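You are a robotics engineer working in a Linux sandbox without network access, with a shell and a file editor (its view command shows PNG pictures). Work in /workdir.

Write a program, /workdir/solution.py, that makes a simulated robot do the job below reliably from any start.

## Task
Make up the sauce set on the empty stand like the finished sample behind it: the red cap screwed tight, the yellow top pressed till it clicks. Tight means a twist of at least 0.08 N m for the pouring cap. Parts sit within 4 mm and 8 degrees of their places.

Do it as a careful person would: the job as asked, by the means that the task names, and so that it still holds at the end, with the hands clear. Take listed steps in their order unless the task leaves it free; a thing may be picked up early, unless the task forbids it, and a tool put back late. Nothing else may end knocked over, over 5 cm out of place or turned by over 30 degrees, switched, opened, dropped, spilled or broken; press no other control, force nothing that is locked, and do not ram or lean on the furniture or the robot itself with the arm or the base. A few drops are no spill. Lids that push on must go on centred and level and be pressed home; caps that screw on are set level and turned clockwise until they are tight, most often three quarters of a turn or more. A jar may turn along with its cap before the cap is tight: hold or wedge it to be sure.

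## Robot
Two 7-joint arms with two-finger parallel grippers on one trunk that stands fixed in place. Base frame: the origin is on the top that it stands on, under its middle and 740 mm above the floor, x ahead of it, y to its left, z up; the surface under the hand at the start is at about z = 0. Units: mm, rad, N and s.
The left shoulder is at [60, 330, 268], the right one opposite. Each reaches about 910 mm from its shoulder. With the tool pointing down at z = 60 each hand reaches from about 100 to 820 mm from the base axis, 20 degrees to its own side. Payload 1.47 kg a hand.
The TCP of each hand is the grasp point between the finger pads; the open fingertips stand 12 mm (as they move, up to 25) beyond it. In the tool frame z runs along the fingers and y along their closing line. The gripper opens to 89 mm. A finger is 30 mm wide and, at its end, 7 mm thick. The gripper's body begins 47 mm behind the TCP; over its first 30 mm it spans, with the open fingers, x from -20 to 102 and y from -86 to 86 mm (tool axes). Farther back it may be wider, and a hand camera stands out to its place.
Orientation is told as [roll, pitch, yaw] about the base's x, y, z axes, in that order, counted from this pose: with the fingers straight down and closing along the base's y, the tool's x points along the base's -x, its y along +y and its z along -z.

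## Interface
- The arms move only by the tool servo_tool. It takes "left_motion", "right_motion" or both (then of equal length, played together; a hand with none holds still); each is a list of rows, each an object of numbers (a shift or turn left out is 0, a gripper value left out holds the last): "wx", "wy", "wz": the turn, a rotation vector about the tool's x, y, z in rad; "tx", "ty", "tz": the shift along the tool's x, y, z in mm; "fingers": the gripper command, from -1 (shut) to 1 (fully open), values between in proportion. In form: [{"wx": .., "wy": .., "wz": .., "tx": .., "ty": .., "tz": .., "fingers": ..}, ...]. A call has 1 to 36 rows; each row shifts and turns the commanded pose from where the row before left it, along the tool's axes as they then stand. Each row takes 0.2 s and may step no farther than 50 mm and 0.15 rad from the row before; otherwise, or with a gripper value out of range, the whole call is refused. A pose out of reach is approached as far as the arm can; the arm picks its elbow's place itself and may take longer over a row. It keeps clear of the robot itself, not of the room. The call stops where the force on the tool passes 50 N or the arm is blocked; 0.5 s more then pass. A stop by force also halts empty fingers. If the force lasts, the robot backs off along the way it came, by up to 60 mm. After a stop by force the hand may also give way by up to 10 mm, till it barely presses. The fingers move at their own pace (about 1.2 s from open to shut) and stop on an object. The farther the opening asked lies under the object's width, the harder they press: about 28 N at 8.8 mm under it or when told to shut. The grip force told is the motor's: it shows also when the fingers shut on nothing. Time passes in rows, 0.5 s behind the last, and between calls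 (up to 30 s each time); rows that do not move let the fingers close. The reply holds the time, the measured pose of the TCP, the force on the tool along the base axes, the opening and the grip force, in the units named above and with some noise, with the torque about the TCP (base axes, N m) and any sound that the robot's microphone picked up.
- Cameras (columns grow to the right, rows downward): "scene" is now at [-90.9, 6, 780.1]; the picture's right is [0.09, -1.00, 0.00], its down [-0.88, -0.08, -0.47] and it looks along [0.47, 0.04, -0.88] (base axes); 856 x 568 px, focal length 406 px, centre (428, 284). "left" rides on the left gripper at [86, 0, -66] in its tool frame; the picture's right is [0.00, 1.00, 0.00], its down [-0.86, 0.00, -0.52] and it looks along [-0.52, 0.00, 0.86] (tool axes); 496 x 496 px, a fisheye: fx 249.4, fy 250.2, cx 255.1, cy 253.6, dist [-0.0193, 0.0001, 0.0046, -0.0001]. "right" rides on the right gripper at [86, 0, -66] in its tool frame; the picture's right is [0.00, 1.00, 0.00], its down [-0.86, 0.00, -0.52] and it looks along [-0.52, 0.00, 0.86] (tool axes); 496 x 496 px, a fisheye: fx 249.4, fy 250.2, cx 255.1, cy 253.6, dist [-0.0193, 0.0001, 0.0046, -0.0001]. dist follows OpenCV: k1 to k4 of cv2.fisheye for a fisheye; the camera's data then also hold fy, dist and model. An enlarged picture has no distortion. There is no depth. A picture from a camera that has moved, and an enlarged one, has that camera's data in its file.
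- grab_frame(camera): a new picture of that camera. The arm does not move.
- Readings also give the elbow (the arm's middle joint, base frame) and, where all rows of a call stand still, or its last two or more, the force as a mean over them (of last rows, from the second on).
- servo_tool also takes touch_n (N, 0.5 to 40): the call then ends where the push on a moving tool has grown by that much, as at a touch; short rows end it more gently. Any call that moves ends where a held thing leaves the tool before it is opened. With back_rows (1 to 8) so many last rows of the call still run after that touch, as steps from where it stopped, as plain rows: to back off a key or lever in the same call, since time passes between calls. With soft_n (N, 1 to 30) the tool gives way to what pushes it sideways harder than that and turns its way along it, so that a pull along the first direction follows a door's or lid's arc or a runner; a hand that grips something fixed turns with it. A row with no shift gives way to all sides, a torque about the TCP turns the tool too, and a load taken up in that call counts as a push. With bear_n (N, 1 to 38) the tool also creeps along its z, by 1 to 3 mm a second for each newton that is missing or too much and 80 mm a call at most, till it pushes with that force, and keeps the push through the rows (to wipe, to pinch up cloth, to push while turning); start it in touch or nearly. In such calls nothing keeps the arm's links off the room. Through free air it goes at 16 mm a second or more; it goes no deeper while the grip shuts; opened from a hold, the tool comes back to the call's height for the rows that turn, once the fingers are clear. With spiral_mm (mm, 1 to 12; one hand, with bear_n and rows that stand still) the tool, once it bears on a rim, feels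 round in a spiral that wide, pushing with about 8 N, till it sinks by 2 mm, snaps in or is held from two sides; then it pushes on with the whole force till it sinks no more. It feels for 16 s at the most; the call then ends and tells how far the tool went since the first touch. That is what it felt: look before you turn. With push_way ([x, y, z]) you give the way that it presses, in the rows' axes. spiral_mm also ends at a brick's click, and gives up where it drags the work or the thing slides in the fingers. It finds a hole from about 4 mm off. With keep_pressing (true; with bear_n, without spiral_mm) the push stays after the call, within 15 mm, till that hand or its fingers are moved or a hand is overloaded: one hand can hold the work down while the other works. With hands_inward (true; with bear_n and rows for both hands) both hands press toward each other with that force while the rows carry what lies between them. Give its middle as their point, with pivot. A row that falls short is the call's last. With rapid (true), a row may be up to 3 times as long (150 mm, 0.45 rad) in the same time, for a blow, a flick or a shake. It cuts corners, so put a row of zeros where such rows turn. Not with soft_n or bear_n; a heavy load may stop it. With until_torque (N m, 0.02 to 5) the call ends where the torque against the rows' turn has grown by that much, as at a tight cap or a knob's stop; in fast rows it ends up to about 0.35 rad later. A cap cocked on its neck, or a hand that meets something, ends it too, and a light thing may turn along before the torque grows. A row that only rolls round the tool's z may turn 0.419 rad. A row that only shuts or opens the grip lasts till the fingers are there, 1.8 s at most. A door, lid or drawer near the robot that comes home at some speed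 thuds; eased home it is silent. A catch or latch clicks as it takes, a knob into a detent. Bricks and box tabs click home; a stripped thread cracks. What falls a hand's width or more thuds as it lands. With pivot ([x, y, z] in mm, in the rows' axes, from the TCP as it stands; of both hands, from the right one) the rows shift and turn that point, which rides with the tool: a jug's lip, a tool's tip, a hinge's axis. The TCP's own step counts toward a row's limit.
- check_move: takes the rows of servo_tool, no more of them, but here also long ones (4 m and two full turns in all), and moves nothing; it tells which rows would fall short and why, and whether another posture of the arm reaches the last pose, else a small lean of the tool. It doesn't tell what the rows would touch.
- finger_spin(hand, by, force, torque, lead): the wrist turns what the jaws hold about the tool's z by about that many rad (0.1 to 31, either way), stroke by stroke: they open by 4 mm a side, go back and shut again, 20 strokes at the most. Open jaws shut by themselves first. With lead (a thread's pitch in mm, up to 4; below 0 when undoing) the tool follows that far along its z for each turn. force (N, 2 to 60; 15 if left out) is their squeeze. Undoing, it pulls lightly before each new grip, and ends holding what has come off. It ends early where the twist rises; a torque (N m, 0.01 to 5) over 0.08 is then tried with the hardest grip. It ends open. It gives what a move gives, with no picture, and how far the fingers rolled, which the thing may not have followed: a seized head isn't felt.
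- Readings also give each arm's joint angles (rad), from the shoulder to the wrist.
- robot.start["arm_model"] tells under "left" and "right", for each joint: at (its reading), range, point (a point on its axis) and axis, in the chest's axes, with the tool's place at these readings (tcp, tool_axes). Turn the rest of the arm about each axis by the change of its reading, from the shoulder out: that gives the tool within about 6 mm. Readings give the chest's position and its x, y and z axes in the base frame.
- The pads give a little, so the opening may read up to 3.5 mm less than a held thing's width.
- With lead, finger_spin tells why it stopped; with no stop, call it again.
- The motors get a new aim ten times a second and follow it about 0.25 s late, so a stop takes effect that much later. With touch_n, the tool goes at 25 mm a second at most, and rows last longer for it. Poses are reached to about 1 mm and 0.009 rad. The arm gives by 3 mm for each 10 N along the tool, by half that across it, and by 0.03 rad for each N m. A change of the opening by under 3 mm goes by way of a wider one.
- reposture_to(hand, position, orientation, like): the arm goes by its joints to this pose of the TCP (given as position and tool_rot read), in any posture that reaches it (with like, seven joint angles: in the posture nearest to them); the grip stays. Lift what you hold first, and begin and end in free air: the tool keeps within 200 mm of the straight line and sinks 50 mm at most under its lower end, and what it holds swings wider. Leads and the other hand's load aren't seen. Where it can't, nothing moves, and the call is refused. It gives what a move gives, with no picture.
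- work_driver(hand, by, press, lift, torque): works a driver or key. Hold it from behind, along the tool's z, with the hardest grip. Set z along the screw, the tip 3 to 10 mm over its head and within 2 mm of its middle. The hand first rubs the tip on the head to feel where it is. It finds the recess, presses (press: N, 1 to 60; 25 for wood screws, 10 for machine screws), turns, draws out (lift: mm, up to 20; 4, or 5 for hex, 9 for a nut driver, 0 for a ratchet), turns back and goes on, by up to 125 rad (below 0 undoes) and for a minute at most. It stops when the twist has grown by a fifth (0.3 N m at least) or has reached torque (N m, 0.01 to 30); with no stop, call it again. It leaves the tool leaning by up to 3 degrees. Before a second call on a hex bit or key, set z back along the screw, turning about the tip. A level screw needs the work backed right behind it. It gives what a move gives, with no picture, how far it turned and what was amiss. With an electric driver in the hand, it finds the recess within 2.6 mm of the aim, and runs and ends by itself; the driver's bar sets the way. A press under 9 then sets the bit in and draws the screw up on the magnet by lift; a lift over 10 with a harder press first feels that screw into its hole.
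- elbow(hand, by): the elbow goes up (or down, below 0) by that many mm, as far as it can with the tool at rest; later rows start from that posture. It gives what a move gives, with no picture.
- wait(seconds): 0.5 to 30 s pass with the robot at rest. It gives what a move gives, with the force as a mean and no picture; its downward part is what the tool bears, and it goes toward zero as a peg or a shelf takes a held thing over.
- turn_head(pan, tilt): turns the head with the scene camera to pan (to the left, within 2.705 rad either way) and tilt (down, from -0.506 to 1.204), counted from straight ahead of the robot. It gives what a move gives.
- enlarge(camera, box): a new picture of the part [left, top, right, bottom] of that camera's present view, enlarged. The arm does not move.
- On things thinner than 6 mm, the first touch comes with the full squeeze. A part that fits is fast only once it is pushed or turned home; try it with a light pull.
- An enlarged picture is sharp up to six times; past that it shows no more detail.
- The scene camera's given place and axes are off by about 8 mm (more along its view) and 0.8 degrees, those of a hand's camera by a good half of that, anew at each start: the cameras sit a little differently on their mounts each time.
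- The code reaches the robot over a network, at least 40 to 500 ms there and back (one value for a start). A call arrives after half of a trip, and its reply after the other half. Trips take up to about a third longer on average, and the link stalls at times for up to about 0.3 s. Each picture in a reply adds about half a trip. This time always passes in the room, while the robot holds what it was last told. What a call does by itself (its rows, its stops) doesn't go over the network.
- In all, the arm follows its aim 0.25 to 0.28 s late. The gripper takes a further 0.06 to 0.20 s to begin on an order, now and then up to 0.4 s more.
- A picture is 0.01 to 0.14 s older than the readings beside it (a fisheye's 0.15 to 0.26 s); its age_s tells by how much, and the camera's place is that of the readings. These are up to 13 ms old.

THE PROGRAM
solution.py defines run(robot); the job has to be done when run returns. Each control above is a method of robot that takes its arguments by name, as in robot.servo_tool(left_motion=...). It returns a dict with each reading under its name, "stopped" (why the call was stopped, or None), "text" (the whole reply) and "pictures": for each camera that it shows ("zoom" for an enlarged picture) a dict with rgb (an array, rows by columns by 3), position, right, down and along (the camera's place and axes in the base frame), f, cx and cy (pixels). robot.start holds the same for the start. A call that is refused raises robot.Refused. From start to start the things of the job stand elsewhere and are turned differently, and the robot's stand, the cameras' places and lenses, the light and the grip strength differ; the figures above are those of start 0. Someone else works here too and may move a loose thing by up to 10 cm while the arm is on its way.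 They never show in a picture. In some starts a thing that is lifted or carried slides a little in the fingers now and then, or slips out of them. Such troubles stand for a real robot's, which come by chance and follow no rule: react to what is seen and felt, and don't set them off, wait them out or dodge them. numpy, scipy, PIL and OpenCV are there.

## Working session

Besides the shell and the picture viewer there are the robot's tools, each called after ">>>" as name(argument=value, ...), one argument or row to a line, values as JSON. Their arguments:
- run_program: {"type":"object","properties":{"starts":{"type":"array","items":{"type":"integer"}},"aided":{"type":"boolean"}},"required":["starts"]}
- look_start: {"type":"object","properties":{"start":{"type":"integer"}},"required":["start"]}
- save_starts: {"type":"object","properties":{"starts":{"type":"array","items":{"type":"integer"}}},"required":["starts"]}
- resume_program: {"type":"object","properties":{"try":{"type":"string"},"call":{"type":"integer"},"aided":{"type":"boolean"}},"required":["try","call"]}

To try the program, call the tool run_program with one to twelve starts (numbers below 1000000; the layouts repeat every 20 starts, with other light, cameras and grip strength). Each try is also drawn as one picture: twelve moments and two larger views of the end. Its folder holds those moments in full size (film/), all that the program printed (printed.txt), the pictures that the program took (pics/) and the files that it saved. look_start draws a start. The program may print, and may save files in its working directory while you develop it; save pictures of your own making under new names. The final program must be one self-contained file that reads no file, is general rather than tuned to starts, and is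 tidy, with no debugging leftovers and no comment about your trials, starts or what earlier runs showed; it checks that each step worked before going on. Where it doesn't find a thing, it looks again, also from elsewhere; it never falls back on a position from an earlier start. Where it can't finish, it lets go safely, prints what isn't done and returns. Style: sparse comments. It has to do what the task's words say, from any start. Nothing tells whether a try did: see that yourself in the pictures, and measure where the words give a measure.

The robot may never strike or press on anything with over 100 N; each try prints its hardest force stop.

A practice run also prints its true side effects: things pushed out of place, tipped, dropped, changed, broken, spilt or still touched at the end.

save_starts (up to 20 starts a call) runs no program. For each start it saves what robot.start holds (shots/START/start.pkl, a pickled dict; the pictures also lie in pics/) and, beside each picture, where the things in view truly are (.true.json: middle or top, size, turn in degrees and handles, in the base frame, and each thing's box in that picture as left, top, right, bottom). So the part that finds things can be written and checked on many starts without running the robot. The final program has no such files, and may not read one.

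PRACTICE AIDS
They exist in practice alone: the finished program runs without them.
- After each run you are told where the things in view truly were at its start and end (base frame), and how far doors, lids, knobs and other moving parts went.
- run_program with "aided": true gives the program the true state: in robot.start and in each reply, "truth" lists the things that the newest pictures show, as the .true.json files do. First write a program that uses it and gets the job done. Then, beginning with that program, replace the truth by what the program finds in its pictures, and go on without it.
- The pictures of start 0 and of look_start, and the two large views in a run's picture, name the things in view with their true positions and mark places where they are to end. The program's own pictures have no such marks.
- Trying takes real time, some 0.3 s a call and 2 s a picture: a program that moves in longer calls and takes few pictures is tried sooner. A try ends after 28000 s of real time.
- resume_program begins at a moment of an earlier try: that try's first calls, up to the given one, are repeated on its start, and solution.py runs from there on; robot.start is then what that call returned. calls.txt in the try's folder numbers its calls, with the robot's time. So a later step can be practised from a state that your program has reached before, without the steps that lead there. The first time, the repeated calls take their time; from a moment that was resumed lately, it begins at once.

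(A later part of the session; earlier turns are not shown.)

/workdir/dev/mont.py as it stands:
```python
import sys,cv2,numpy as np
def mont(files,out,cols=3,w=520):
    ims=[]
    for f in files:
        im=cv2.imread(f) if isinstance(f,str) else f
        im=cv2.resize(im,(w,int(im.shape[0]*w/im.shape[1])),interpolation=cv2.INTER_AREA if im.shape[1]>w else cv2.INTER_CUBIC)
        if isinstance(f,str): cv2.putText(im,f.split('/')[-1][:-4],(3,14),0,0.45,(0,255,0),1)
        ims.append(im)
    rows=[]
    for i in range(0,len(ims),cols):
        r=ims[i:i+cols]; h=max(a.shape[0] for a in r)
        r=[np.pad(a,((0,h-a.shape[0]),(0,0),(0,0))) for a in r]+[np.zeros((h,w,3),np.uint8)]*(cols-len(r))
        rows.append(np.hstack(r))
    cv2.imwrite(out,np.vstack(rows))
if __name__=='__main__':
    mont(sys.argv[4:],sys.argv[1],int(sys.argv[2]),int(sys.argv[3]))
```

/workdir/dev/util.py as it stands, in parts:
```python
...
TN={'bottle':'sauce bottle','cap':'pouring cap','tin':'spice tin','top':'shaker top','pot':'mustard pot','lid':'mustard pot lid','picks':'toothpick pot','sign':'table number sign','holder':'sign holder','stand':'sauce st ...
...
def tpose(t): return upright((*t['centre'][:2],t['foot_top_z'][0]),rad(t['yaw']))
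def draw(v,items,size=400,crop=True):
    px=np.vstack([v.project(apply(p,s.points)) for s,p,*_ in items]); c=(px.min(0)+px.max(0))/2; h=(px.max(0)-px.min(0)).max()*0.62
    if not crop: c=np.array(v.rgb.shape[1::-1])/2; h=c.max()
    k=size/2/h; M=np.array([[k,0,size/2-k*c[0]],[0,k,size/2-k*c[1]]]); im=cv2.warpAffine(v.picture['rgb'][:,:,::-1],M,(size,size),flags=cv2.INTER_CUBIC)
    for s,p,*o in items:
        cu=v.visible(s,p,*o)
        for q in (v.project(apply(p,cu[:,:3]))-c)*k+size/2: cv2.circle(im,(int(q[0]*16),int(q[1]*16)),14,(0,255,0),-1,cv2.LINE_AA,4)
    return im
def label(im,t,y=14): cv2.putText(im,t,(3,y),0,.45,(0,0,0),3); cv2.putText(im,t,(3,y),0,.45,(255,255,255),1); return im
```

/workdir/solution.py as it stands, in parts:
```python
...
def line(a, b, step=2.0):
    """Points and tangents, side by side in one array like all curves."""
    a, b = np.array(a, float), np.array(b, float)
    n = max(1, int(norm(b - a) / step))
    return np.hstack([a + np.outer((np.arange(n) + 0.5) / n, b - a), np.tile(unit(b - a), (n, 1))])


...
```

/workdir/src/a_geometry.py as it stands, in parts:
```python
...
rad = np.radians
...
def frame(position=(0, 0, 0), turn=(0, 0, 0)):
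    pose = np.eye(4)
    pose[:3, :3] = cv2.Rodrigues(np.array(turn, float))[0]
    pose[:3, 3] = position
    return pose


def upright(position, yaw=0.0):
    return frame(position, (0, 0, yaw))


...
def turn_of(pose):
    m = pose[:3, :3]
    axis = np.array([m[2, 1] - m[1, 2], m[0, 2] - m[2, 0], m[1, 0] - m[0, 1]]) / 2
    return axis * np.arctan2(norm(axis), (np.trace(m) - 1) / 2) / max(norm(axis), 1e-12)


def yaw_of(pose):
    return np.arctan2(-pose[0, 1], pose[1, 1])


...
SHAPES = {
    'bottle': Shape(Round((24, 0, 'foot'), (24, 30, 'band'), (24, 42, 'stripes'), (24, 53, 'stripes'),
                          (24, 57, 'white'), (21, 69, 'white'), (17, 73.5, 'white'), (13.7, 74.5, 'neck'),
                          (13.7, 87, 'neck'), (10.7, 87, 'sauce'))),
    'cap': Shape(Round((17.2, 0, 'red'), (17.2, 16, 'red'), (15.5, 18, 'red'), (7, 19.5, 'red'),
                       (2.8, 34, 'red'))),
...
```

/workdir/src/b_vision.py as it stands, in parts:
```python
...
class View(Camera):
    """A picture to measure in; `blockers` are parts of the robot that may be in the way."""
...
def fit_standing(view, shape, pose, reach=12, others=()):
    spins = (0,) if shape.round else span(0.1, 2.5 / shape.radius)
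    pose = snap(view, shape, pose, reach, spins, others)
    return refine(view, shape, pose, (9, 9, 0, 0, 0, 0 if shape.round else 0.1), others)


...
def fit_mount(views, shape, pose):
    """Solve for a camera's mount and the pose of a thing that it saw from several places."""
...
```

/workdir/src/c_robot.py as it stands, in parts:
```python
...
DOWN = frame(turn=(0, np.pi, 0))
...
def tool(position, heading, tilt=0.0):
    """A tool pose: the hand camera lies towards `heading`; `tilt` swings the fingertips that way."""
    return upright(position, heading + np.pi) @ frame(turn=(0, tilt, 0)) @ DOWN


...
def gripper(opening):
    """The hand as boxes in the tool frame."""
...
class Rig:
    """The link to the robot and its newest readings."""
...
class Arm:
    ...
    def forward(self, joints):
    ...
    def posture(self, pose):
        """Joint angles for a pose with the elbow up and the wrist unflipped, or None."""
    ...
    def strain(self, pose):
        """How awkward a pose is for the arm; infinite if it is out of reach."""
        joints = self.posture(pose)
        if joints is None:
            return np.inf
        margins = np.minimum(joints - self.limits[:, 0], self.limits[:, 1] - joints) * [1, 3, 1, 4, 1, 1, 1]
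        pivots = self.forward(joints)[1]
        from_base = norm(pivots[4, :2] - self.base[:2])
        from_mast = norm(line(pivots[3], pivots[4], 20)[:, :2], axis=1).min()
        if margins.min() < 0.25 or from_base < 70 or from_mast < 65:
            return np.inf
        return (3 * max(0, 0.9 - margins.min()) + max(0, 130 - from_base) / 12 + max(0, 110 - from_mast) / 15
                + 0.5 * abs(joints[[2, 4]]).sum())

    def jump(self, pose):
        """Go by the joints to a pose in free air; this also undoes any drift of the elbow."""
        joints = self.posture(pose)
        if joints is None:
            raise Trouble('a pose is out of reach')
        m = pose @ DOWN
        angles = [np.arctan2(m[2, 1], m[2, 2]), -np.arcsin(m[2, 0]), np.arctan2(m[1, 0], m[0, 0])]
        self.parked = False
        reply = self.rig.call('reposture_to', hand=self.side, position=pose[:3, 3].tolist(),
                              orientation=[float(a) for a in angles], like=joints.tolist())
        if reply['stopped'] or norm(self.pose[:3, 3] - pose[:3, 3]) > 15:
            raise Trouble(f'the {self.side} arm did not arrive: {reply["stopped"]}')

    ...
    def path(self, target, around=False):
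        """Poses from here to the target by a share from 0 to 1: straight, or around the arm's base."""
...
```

```bash
cd /workdir && cat dev/t2.py && cat dev/kin.py && python3 - <<'E'
import pickle
s=pickle.load(open('shots/0/start.pkl','rb'))
for k in ('left','right'):
    m=s['arm_model'][k]
    print(k); 
    for kk in m: print(kk,m[kk])
E
cat layouts.txt | head -40
```

```text
from util import *
class Fake: pass
r=Fake(); r.start=pickle.load(open('shots/5/start.pkl','rb')); rig=Rig(r); A={s:Arm(rig,s) for s in ('left','right')}
for h,c,z in (('left',(90,25),27),('right',(90,25),27),('right',(72,-208),55),('right',(74,-111),55),('right',(88,-39),50),('left',(157,405),114),('right',(178,-215),26),('right',(330,100),60)):
  for tilt in (0,-.3,.3):
    out=''
    for az in range(-180,180,45):
        a=A[h]; p=tool((*c,z),rad(az),tilt); q=a.posture(p)
        cl=clearance([(gripper(89),p)],[(MAST,np.eye(4)),(PEDESTAL,frame(a.base))])
        out+=' |%4d %4.1f %3d %3d'%(az,a.strain(p),cl,-1 if q is None else norm(a.forward(q)[1][4,:2]-a.base[:2]))
    print('%5s'%h,'%10s'%(c,),'%4.1f'%tilt,out)
t=time.time(); a.posture(p); print(time.time()-t)
class Arm:
    def __init__(s,m,chest):
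        s.at=np.array(m['at']); s.pt=np.array(m['point'])+chest; s.ax=np.array(m['axis']); s.ax/=np.linalg.norm(s.ax,axis=1)[:,None]
        s.tcp=np.array(m['tcp'])+chest; s.R=np.array(m['tool_axes']).T; s.lim=np.array(m['range'])
    def fk(s,q):
        Rs=Ro.from_rotvec(s.ax*(q-s.at)[:,None]).as_matrix(); R=np.eye(3); t=np.zeros(3); P=[];A=[]
        for i in range(7):
            P.append(R@s.pt[i]+t); A.append(R@s.ax[i]); t=t+R@(s.pt[i]-Rs[i]@s.pt[i]); R=R@Rs[i]
        return R@s.tcp+t,R@s.R,np.array(P),np.array(A)
    def ik(s,p,R,q,n=30,free=[0,1,3,4,5,6]):
        q=np.array(q,float)
        for _ in range(n):
            p0,Rq,P,A=s.fk(q); e=np.r_[(p-p0)/300,Ro.from_matrix(R@Rq.T).as_rotvec()]
            if np.abs(e).max()<1e-3: return q
            J=np.vstack([np.cross(A,p0-P).T/300,A.T])[:,free]; d=J.T@np.linalg.solve(J@J.T+1e-3*np.eye(6),e); q[free]+=d*min(1,0.5/np.abs(d).max())
left
at [1.41005, -0.89204, -0.73199, 2.13436, -0.55432, 1.72543, -2.34031]
range [[-3.05433, 3.05433], [-2.02458, 2.05949], [-3.05433, 3.05433], [-0.05236, 3.15905], [-3.05433, 3.05433], [-1.65806, 3.10669], [-3.05433, 3.05433]]
point [[60.0, 330.0, 0.0], [60.0, 330.0, 0.0], [23.5, 555.1, 184.0], [62.1, 536.5, 214.4], [319.7, 329.2, 332.3], [319.7, 329.2, 332.3], [372.6, 274.6, 235.3]]
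axis [[0.0, 0.0, -1.0], [0.9871, 0.1601, 0.0], [0.1246, -0.7683, -0.6278], [0.6671, 0.5332, -0.5202], [-0.6875, 0.7097, -0.1541], [0.7183, 0.6958, -0.0001], [0.0, 0.0001, 1.0]]
slides [False, False, False, False, False, False, False]
tcp [372.6, 274.5, 85.5]
tool_axes [[-1.0, 0.0001, 0.0], [0.0001, 1.0, -0.0001], [0.0, -0.0001, -1.0]]
right
at [0.74997, -0.23911, -0.08011, 2.02528, -0.01937, 1.35472, -2.46528]
range [[-3.05433, 3.05433], [-2.02458, 2.05949], [-3.05433, 3.05433], [-0.05236, 3.15905], [-3.05433, 3.05433], [-1.65806, 3.10669], [-3.05433, 3.05433]]
point [[60.0, -330.0, 0.0], [60.0, -330.0, 0.0], [9.2, -377.3, 284.7], [49.3, -345.7, 297.1], [324.1, -127.1, 299.3], [324.1, -127.1, 299.3], [383.4, -79.6, 202.3]]
axis [[0.0, 0.0, 1.0], [-0.6816, 0.7318, 0.0], [-0.1733, -0.1614, 0.9716], [-0.6225, 0.7824, 0.019], [0.7618, 0.6113, -0.2144], [-0.6258, 0.78, 0.0], [0.0, 0.0001, -1.0]]
slides [False, False, False, False, False, False, False]
tcp [383.4, -79.5, 52.6]
tool_axes [[-1.0, 0.0002, 0.0], [0.0002, 1.0, 0.0001], [0.0, 0.0001, -1.0]]
--- 0 [372.6, 274.7, 353.2] [383.3, -79.6, 320.4] [0.087, 1.08] [-90.9   6.  780.1] 405.7 [0.1, -0.0, 267.9]
    mustard pot [434.0, -171.0, 23.0] [40.0, 40.0, 46.0] -32.0 0 [0.0, 46.0] {}
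    mustard pot lid [476.0, 98.0, 14.0] [41.0, 41.0, 27.0] -76.0 0 [0.0, 27.0] {}
    pouring cap [213.0, 164.0, 17.0] [34.0, 34.0, 34.0] -40.0 0 [0.0, 34.0] {}
    sample card [580.0, -180.0, 35.0] [160.0, 50.0, 70.0] -90.0 0 [0.0, 70.0] {}
    sample mustard pot [564.0, 30.0, 33.0] [40.0, 40.0, 46.0] -90.0 0 [10.0, 56.0] {}
    sample mustard pot lid [564.0, 30.0, 63.0] [41.0, 41.0, 27.0] -90.0 0 [49.0, 76.0] {}
    sample pouring cap [564.0, 162.0, 101.0] [34.0, 34.0, 34.0] -90.0 0 [84.0, 118.0] {}
    sample shaker top [564.0, 94.0, 69.0] [37.0, 37.0, 14.0] 0.0 0 [62.0, 76.0] {}
    sample toothpick pot [564.0, -30.0, 43.0] [28.0, 28.0, 65.0] -90.0 0 [10.0, 75.0] {}
    sauce bottle [260.0, -216.0, 44.0] [48.0, 48.0, 87.0] 34.0 0 [0.0, 87.0] {}
    sauce stand [340.0, 87.0, 15.0] [256.0, 100.0, 30.0] -84.0 0 [0.0, 30.0] {}
    shaker top [178.0, -215.0, 7.0] [37.0, 37.0, 14.0] 169.0 0 [0.0, 14.0] {}
    sign holder [261.0, 344.0, 12.0] [70.0, 60.0, 24.0] -68.0 0 [0.0, 24.0] {}
    spice tin [353.0, 323.0, 31.0] [36.0, 36.0, 61.0] 80.0 0 [0.0, 61.0] {}
    table number sign [261.0, 344.0, 66.0] [46.0, 6.0, 116.0] -68.0 0 [8.0, 124.0] {}
    toothpick pot [469.0, 266.0, 33.0] [28.0, 28.0, 65.0] -18.0 0 [0.0, 65.0] {}
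--- 1 [376.1, 269.6, 296.2] [450.9, -103.9, 266.5] [0.017, 1.072] [-90.    1.2 780.8] 333.5 [0.0, 0.1, 268.1]
    mustard pot [196.0, -164.0, 23.0] [40.0, 40.0, 46.0] 95.0 0 [0.0, 46.0] {}
    mustard pot lid [430.0, 27.0, 14.0] [41.0, 41.0, 27.0] -66.0 0 [0.0, 27.0] {}
    pouring cap [279.0, 250.0, 17.0] [34.0, 34.0, 34.0] -61.0 0 [0.0, 34.0] {}
    sample mustard pot [564.0, -20.0, 33.0] [40.0, 40.0, 46.0] -90.0 0 [10.0, 56.0] {}
    sample mustard pot lid [564.0, -20.0, 63.0] [41.0, 41.0, 27.0] -90.0 0 [49.0, 76.0] {}
    sample pouring cap [564.0, 112.0, 101.0] [34.0, 34.0, 34.0] -90.0 0 [84.0, 118.0] {}
    sample shaker top [564.0, 44.0, 69.0] [37.0, 37.0, 14.0] 0.0 0 [62.0, 76.0] {}
    sample spice tin [564.0, 44.0, 41.0] [36.0, 36.0, 61.0] 0.0 0 [10.0, 71.0] {}
    sample table number sign [614.0, 20.0, 68.0] [46.0, 6.0, 116.0] -90.0 0 [10.0, 126.0] {}
    sample toothpick pot [564.0, -80.0, 43.0] [28.0, 28.0, 65.0] -90.0 0 [10.0, 75.0] {}
    sauce bottle [408.0, -193.0, 44.0] [48.0, 48.0, 87.0] -84.0 0 [0.0, 87.0] {}
    sauce stand [289.0, 34.0, 15.0] [256.0, 100.0, 30.0] -104.0 0 [0.0, 30.0] {}
    shaker top [292.0, -254.0, 7.0] [37.0, 37.0, 14.0] 59.0 0 [0.0, 14.0] {}
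    spice tin [430.0, 351.0, 31.0] [36.0, 36.0, 61.0] 158.0 0 [0.0, 61.0] {}
    table number sign [271.0, 356.0, 66.0] [46.0, 6.0, 116.0] -87.0 0 [8.0, 124.0] {}
    toothpick pot [457.0, 149.0, 33.0] [28.0, 28.0, 65.0] -32.0 0 [0.0, 65.0] {}
--- 2 [460.1, 50.7, 246.3] [354.5, -297.6, 330.0] [-0.143, 1.107] [-93.4  -9.6 778.3] 341.7 [0.0, 0.0, 268.0]
    mustard pot [151.0, -128.0, 23.0] [40.0, 40.0, 46.0] 119.0 0 [0.0, 46.0] {}
    mustard pot lid [329.0, -247.0, 14.0] [41.0, 41.0, 27.0] -160.0 0 [0.0, 27.0] {}
    pouring cap [192.0, 195.0, 17.0] [34.0, 34.0, 34.0] -161.0 0 [0.0, 34.0] {}
    sample mustard pot [564.0, -70.0, 33.0] [40.0, 40.0, 46.0] -90.0 0 [10.0, 56.0] {}
    sample mustard pot lid [564.0, -70.0, 63.0] [41.0, 41.0, 27.0] -90.0 0 [49.0, 76.0] {}
```

View /workdir/start0/pics/000_scene.png

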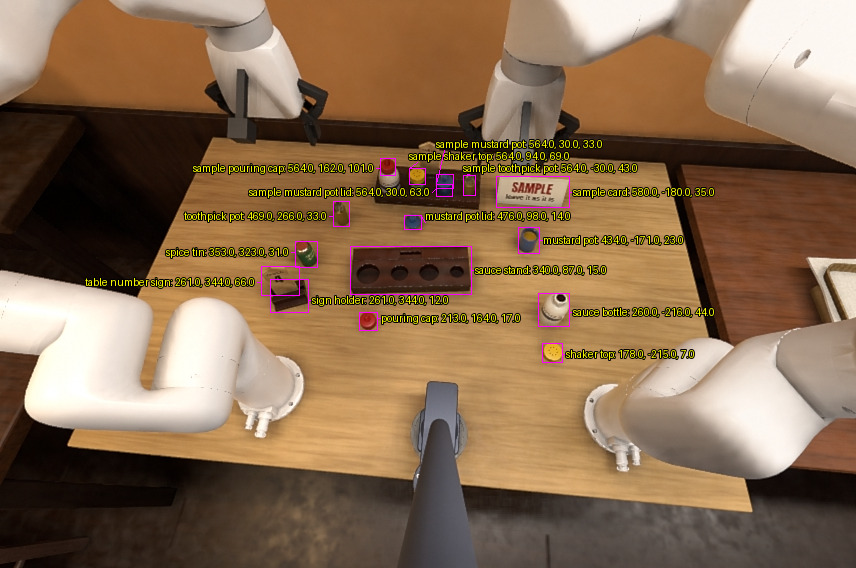

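```bash
cd /workdir && cat > dev/t3.py <<'E'
from util import *
class Fake: pass
r=Fake(); r.start=pickle.load(open('shots/5/start.pkl','rb')); rig=Rig(r); A={s:Arm(rig,s) for s in ('left','right')}
for h,c,z,az,tilt in (('right',(72,-208),55,90,-.3),('right',(72,-208),55,45,-.3),('right',(72,-208),55,90,0),('right',(72,-208),250,90,-.3),('right',(74,-111),55,90,0),('right',(74,-111),250,90,0),('right',(178,-215),26,45,0),('right',(178,-215),250,45,0),('left',(157,405),114,45,-.3),('left',(157,405),114,45,0),('left',(157,405),300,45,-.3)):
    a=A[h]; p=tool((*c,z),rad(az),tilt); q=a.posture(p)
    print(h,c,z,az,tilt,q,None if q is None else (a.forward(q)[1][4],a.strain(p)))
E
cd dev && cd .. && python3 dev/t3.py 2>&1 | tail -20; PYTHONPATH=dev python3 dev/t3.py | tail -3
```

```text
right (72, -208) 55 90 -0.3 [ 1.5  -0.76  0.    3.17 -0.02  1.03 -0.05] (array([  67.88, -207.65,  313.22]), inf)
right (72, -208) 55 45 -0.3 [ 1.27 -0.84 -0.03  3.21  0.12  1.05  0.39] (array([  96.28, -224.69,  311.91]), inf)
right (72, -208) 55 90 0 [ 1.47 -1.92  0.    3.47  0.    1.59 -0.1 ] (array([  64.64, -282.91,  301.96]), inf)
right (72, -208) 250 90 -0.3 [ 1.51 -1.04  0.    2.7  -0.02  1.78 -0.06] (array([  67.06, -207.75,  508.1 ]), np.float64(0.6300070699363568))
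right (74, -111) 55 90 0 [ 1.51 -0.56 -0.    3.11  0.    0.59 -0.06] (array([  69.14, -186.95,  301.77]), inf)
right (74, -111) 250 90 0 [ 1.51 -0.95  0.    2.7   0.    1.39 -0.06] (array([  69.14, -186.98,  496.76]), np.float64(7.178707833775475e-05))
right (178, -215) 26 45 0 [ 0.77 -0.77 -0.    3.32  0.    0.59 -0.01] (array([ 123.37, -268.28,  272.79]), inf)
right (178, -215) 250 45 0 [ 0.77 -1.2   0.    2.78  0.    1.56 -0.01] (array([ 123.57, -268.08,  496.78]), np.float64(3.4322394583533664))
left (157, 405) 114 45 -0.3 [-0.7  -0.97 -0.    3.07  0.02  1.35  0.08] (array([153.26, 409.44, 372.17]), np.float64(2.2319323066896426))
left (157, 405) 114 45 0 [-0.66 -1.68 -0.    3.26 -0.    1.56  0.13] (array([ 96.89, 358.48, 360.77]), inf)
left (157, 405) 300 45 -0.3 [-0.7  -1.   -0.    2.54  0.02  1.9   0.09] (array([152.66, 409.95, 558.12]), np.float64(0.6421416636634203))Traceback (most recent call last):
  File "/workdir/dev/t3.py", line 1, in <module>
    from util import *
  File "/workdir/dev/util.py", line 2, in <module>
    from mont import mont
  File "/workdir/dev/mont.py", line 1, in <module>
    import sys,cv2,numpy as np
ModuleNotFoundError: No module named 'cv2'
```

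```bash
cd /workdir && python3 - <<'E'
s=open('src/c_robot.py').read()
old=s[s.index("        margins = np.minimum(joints - self.limits[:, 0]"):s.index("    def jump(")]
new='''        margins = np.minimum(joints - self.limits[:, 0], self.limits[:, 1] - joints) * [1, 3, 1, 3, 1, 1, 1]
        margins[3] += 0.2
        pivots = self.forward(joints)[1]
        from_base = norm(pivots[4, :2] - self.base[:2])
        from_mast = norm(line(pivots[3], pivots[4], 20)[:, :2], axis=1).min()
        if margins.min() < 0.25 or from_base < 70 or from_mast < 65:
            return np.inf
        return (3 * max(0, 0.9 - margins.min()) + max(0, 130 - from_base) / 12 + max(0, 110 - from_mast) / 15
                + 0.5 * abs(joints[[2, 4]]).sum())

'''
open('src/c_robot.py','w').write(s.replace(old,new))
E
(cat src/*.py dev/rec.py; echo FULL=True; cat dev/d1.py) > solution.py; python3 -c "import solution"
```

```text
(no output)
```

>>> run_program(
  starts=[0],
  aided=true,
)

```text
start 0: the program ran to its end; ended at 284 s after 175 calls; force stops 0; side effects: none; picture: runs/016_start0/film.png
truly, at the start (base frame, mm): sauce stand middle [340.0, 87.0, 15.0], turned -84.0 degrees; sauce bottle middle [260.0, -216.0, 44.0], turned 34.0 degrees; spice tin middle [353.0, 323.0, 31.0], turned 80.0 degrees; mustard pot middle [434.0, -171.0, 23.0], turned -32.0 degrees; toothpick pot middle [469.0, 266.0, 33.0], turned -18.0 degrees; table number sign middle [261.0, 344.0, 66.0], turned -68.0 degrees; mustard pot lid middle [476.0, 98.0, 14.0], turned -76.0 degrees; pouring cap middle [213.0, 164.0, 17.0], turned -40.0 degrees; shaker top middle [178.0, -215.0, 7.0], turned 169.0 degrees; sample mustard pot lid middle [564.0, 30.0, 63.0], turned -90.0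 degrees; sample toothpick pot middle [564.0, -30.0, 43.0], turned -90.0 degrees; sample pouring cap middle [564.0, 162.0, 101.0], turned -90.0 degrees; sample shaker top middle [564.0, 94.0, 69.0], turned 0.0 degrees; sample mustard pot middle [564.0, 30.0, 33.0], turned -90.0 degrees; sign holder middle [261.0, 344.0, 12.0], turned -68.0 degrees; sample card middle [580.0, -180.0, 35.0], turned -90.0 degrees
truly, at the end (base frame, mm): sauce stand middle [340.0, 87.0, 15.0], turned -84.0 degrees; sauce bottle middle [260.0, -216.0, 44.0], turned 34.0 degrees; spice tin middle [353.0, 323.0, 31.0], turned 80.0 degrees; mustard pot middle [434.0, -171.0, 23.0], turned -32.0 degrees; toothpick pot middle [469.0, 266.0, 33.0], turned -18.0 degrees; table number sign middle [261.0, 344.0, 66.0], turned -68.0 degrees; mustard pot lid middle [476.0, 98.0, 14.0], turned -76.0 degrees; pouring cap middle [213.0, 164.0, 17.0], turned -40.0 degrees; shaker top middle [178.0, -215.0, 7.0], turned 169.0 degrees; sign holder middle [261.0, 344.0, 12.0], turned -68.0 degrees; divider middle [90.0, -890.0, 36.0], turned -90.0 degrees; divider holder middle [90.0, -890.0, 11.0], turned -90.0 degrees
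283.6
```

```bash
cd /workdir && ls runs/016_start0 && cat runs/016_start0/calls.txt | awk '{print}' | cut -c1-150 | head -60 && cat >> dev/util.py <<'E'
def load(run):
    S=pickle.load(open(glob.glob(f'/workdir/runs/{run}*/shots.pkl')[0],'rb'))
    for p in S: p['rgb']=cv2.imdecode(p['rgb'],cv2.IMREAD_UNCHANGED)
    return S
def armpose(now,side):
    roll,pitch,yaw=now[side+'_tool_rot']
    return upright(now[side+'_position'],yaw)@frame(turn=(0,pitch,0))@frame(turn=(roll,0,0))@DOWN
def mkview(p,fix=np.eye(4)):
    b=[] if p['hand']=='scene' else [(gripper(round(p['now'][p['hand']+'_opening'])),armpose(p['now'],p['hand']))]
    return View(p,fix,b)
E
cat dev/mont.py; python3 - <<'E'
import sys; sys.path.insert(0,'dev')
from util import *
S=load('016')
for p in S: print(p['hand'],p['tag'],p['rgb'].shape,p['box'],round(p['now']['time'],1),len(p['fresh']))
E
```

```text
calls.txt
film
film.png
pics
printed.txt
shots.pkl
solution.py
1 3.5 s reposture_to
2 7.3 s reposture_to
3 8.7 s turn_head
4 9.0 s grab_frame
5 9.4 s enlarge
6 9.9 s enlarge
7 12.9 s reposture_to
8 13.9 s servo_tool
9 14.2 s grab_frame
10 14.8 s enlarge
11 19.5 s servo_tool
12 19.8 s grab_frame
13 20.3 s enlarge
14 24.7 s servo_tool
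15 25.0 s grab_frame
16 25.4 s enlarge
17 30.4 s servo_tool
18 30.7 s grab_frame
19 31.1 s enlarge
20 32.5 s servo_tool
21 37.1 s reposture_to
22 38.1 s servo_tool
23 38.4 s grab_frame
24 40.8 s reposture_to
25 41.9 s servo_tool
26 42.2 s grab_frame
27 44.5 s reposture_to
28 44.7 s check_move
29 46.8 s servo_tool
30 47.1 s enlarge
31 47.5 s check_move
32 52.1 s servo_tool
33 52.5 s enlarge
34 52.9 s check_move
35 55.9 s servo_tool
36 56.3 s enlarge
37 56.7 s check_move
38 60.7 s servo_tool
39 61.1 s enlarge
40 61.5 s check_move
41 65.4 s servo_tool
42 65.7 s enlarge
43 68.1 s servo_tool
44 71.1 s reposture_to
45 71.4 s check_move
46 73.4 s servo_tool
47 73.7 s enlarge
48 74.2 s check_move
49 78.8 s servo_tool
50 79.1 s enlarge
51 79.6 s check_move
52 82.9 s servo_tool
53 83.2 s enlarge
54 83.7 s check_move
55 87.7 s servo_tool
56 88.0 s enlarge
57 88.4 s check_move
58 92.2 s servo_tool
59 92.5 s enlarge
60 94.9 s servo_tool
import sys,cv2,numpy as np
def mont(files,out,cols=3,w=520):
    ims=[]
    for f in files:
        im=cv2.imread(f) if isinstance(f,str) else f
        im=cv2.resize(im,(w,int(im.shape[0]*w/im.shape[1])),interpolation=cv2.INTER_AREA if im.shape[1]>w else cv2.INTER_CUBIC)
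        if isinstance(f,str): cv2.putText(im,f.split('/')[-1][:-4],(3,14),0,0.45,(0,255,0),1)
        ims.append(im)
    rows=[]
    for i in range(0,len(ims),cols):
        r=ims[i:i+cols]; h=max(a.shape[0] for a in r)
        r=[np.pad(a,((0,h-a.shape[0]),(0,0),(0,0))) for a in r]+[np.zeros((h,w,3),np.uint8)]*(cols-len(r))
        rows.append(np.hstack(r))
    cv2.imwrite(out,np.vstack(rows))
if __name__=='__main__':
    mont(sys.argv[4:],sys.argv[1],int(sys.argv[2]),int(sys.argv[3]))
scene scene (568, 856, 3) None 8.7 11
scene scene (568, 856, 3) [361, 125, 791, 411] 8.7 11
scene scene (568, 856, 3) [64, 125, 494, 411] 8.7 11
left cal (496, 496, 3) None 13.9 16
left cal (496, 496, 3) [159, 96, 350, 287] 13.9 16
left cal (496, 496, 3) None 19.5 16
left cal (496, 496, 3) [153, 153, 382, 382] 19.5 16
left cal (496, 496, 3) None 24.7 16
left cal (496, 496, 3) [83, 106, 330, 353] 24.7 16
left cal (496, 496, 3) None 30.4 16
left cal (496, 496, 3) [151, 74, 385, 308] 30.4 16
left sweep (496, 496, 3) None 38.1 16
left sweep (496, 496, 3) None 41.9 15
left cap (496, 496, 3) [223, 113, 290, 180] 46.8 16
left cap (496, 496, 3) [220, 178, 289, 247] 52.1 16
left cap (496, 496, 3) [225, 198, 288, 260] 55.9 16
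left cap (496, 496, 3) [229, 217, 281, 269] 60.7 16
left cap (496, 496, 3) [223, 209, 288, 274] 65.4 16
left tin (496, 496, 3) [213, 106, 297, 191] 73.4 16
left tin (496, 496, 3) [210, 178, 296, 263] 78.8 16
left tin (496, 496, 3) [217, 199, 294, 277] 82.9 16
left tin (496, 496, 3) [224, 221, 287, 284] 87.7 16
left tin (496, 496, 3) [215, 207, 296, 288] 92.2 16
left lid (496, 496, 3) [222, 113, 289, 180] 100.3 16
left lid (496, 496, 3) [222, 179, 290, 247] 105.7 16
left lid (496, 496, 3) [225, 196, 287, 258] 109.7 16
left lid (496, 496, 3) [223, 206, 287, 271] 116.4 16
left picks (496, 496, 3) [211, 104, 300, 194] 124.6 16
left picks (496, 496, 3) [211, 173, 301, 264] 130.0 16
left picks (496, 496, 3) [216, 200, 297, 280] 133.9 16
left picks (496, 496, 3) [223, 220, 289, 286] 138.6 16
left picks (496, 496, 3) [212, 207, 297, 292] 143.2 16
left sign (496, 496, 3) [167, 148, 346, 326] 153.6 16
left sign (496, 496, 3) [177, 183, 332, 338] 157.7 16
left sign (496, 496, 3) [194, 212, 317, 335] 162.4 16
left sign (496, 496, 3) [172, 181, 338, 347] 167.2 16
right cal (496, 496, 3) None 176.9 16
right cal (496, 496, 3) [159, 96, 350, 287] 176.9 16
right cal (496, 496, 3) None 182.4 16
right cal (496, 496, 3) [77, 104, 323, 351] 182.4 16
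right cal (496, 496, 3) None 187.6 16
right cal (496, 496, 3) [113, 35, 389, 311] 187.6 16
right cal (496, 496, 3) None 193.3 16
right cal (496, 496, 3) [160, 109, 382, 332] 193.3 16
right sweep (496, 496, 3) None 199.2 12
right sweep (496, 496, 3) None 203.0 11
right bottle (496, 496, 3) [191, 91, 317, 216] 207.6 12
right bottle (496, 496, 3) [191, 162, 319, 289] 213.0 15
right bottle (496, 496, 3) [199, 192, 312, 304] 216.8 16
right bottle (496, 496, 3) [210, 216, 301, 307] 221.7 16
right bottle (496, 496, 3) [197, 196, 316, 316] 226.5 14
right top (496, 496, 3) [222, 176, 288, 243] 236.8 12
right top (496, 496, 3) [224, 193, 285, 253] 240.8 13
right top (496, 496, 3) [228, 210, 280, 261] 245.5 16
right top (496, 496, 3) [224, 205, 287, 268] 250.8 12
right pot (496, 496, 3) [220, 112, 290, 182] 258.9 16
right pot (496, 496, 3) [220, 178, 290, 249] 264.3 16
right pot (496, 496, 3) [222, 202, 285, 266] 268.3 16
right pot (496, 496, 3) [228, 219, 281, 272] 273.1 16
right pot (496, 496, 3) [223, 211, 290, 278] 277.8 16
```

```bash
cd /workdir && cat > dev/t4.py <<'E'
from util import *
run=sys.argv[1]; S=load(run); T=S[-1]['truth']
st=tpose(T['sauce stand']); FIX={}
for h in ('left','right'):
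    for zoom in (False,True):
        vs=[mkview(p) for p in S if p['hand']==h and p['tag']=='cal' and (p['box'] is not None)==zoom]
        if not vs: continue
        t=time.time(); fix,pose,sup=fit_mount(vs,SHAPES['stand'],st)
        print(h,zoom,fix[:3,3],np.degrees(turn_of(fix)),pose[:2,3]-st[:2,3],np.degrees(yaw_of(pose)-yaw_of(st)),sup,time.time()-t); FIX[h]=fix
pickle.dump(FIX,open(f'dev/fix_{run}.pkl','wb'))
ims=[]
for p in S:
    if p['tag'] in SHAPES:
        n=p['tag']; v=mkview(p,FIX[p['hand']]); tp=tpose(T[TN[n]])
        oth=[(SHAPES['holder'],tpose(T['sign holder']))] if n=='sign' else []
        pose,sup=fit_standing(v,SHAPES[n],tp,6,oth)
        print(n,pose[:3,3]-tp[:3,3],round(sup,2))
        ims.append(label(draw(v,[(SHAPES[n],pose,oth)]+[(s,q,[(SHAPES[n],pose)]) for s,q in oth],400),n))
mont(ims[:20],'dev/m.png',5,400); mont(ims[20:],'dev/m2.png',5,400)
E
python3 dev/t4.py 016
```

```text
left False [-2.68  5.01 -3.77] [-0.21  0.26 -0.28] [ 0.16 -0.48] 0.4821443779001616 0.7705456874299955 1.8279845714569092
left True [-3.03  4.51 -3.1 ] [-0.22  0.27 -0.21] [ 0.18 -0.49] 0.4098923571308524 0.825984440678442 1.4587516784667969
right False [ 0.07  1.46 -2.2 ] [ 0.23  0.27 -0.14] [0.21 0.07] 0.2422774606687858 0.7587070147127617 1.8406338691711426
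right True [ 0.17  0.82 -1.73] [ 0.18  0.2  -0.21] [0.16 0.12] 0.2682261055742422 0.8476876571895028 1.4639806747436523
cap [ 0.55 -0.56  0.  ] 0.94
cap [ 0.24 -1.09  0.  ] 0.91
cap [-0.1  -0.68  0.  ] 0.88
cap [ 0.62 -0.6   0.  ] 0.87
cap [ 0.87 -0.75  0.  ] 0.9
tin [-0.39 -0.    0.  ] 0.89
tin [-0.03  0.37  0.  ] 0.69
tin [-0.  -0.3  0. ] 0.77
tin [ 0.45 -0.27  0.  ] 0.75
tin [0.52 0.45 0.  ] 0.73
lid [ 0.01 -0.69  0.  ] 0.95
lid [-0.13 -1.18  0.  ] 0.94
lid [-0.91 -0.93  0.  ] 0.86
lid [ 0.27 -0.36  0.  ] 0.87
picks [ 0.04 -0.03  0.  ] 0.71
picks [ 0.32 -0.68  0.  ] 0.82
picks [-0.15 -0.73  0.  ] 0.86
picks [-0.21  0.32  0.  ] 0.9
picks [ 0.48 -0.15  0.  ] 0.7
sign [ 0.55 -0.96  0.  ] 0.8
sign [ 0.1  -1.06  0.  ] 0.77
sign [-0.87 -0.11  0.  ] 0.75
sign [ 0.54 -0.61  0.  ] 0.48
bottle [-0.03  0.2   0.  ] 0.78
bottle [-0.11  0.09  0.  ] 0.6
bottle [-0.02 -0.    0.  ] 0.62
bottle [-0.18  0.59  0.  ] 0.61
bottle [0.38 0.29 0.  ] 0.62
top [ 0.09 -0.4   0.  ] 0.97
top [-0.29 -0.33  0.  ] 0.96
top [-1.02 -0.02  0.  ] 0.47
top [-0.17  0.18  0.  ] 0.96
pot [ 0.05 -0.08  0.  ] 0.84
pot [ 0.2  -0.75  0.  ] 0.8
pot [-0.13 -1.08  0.  ] 0.8
pot [-0.65 -0.04  0.  ] 0.85
pot [0.74 0.05 0.  ] 0.83
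```

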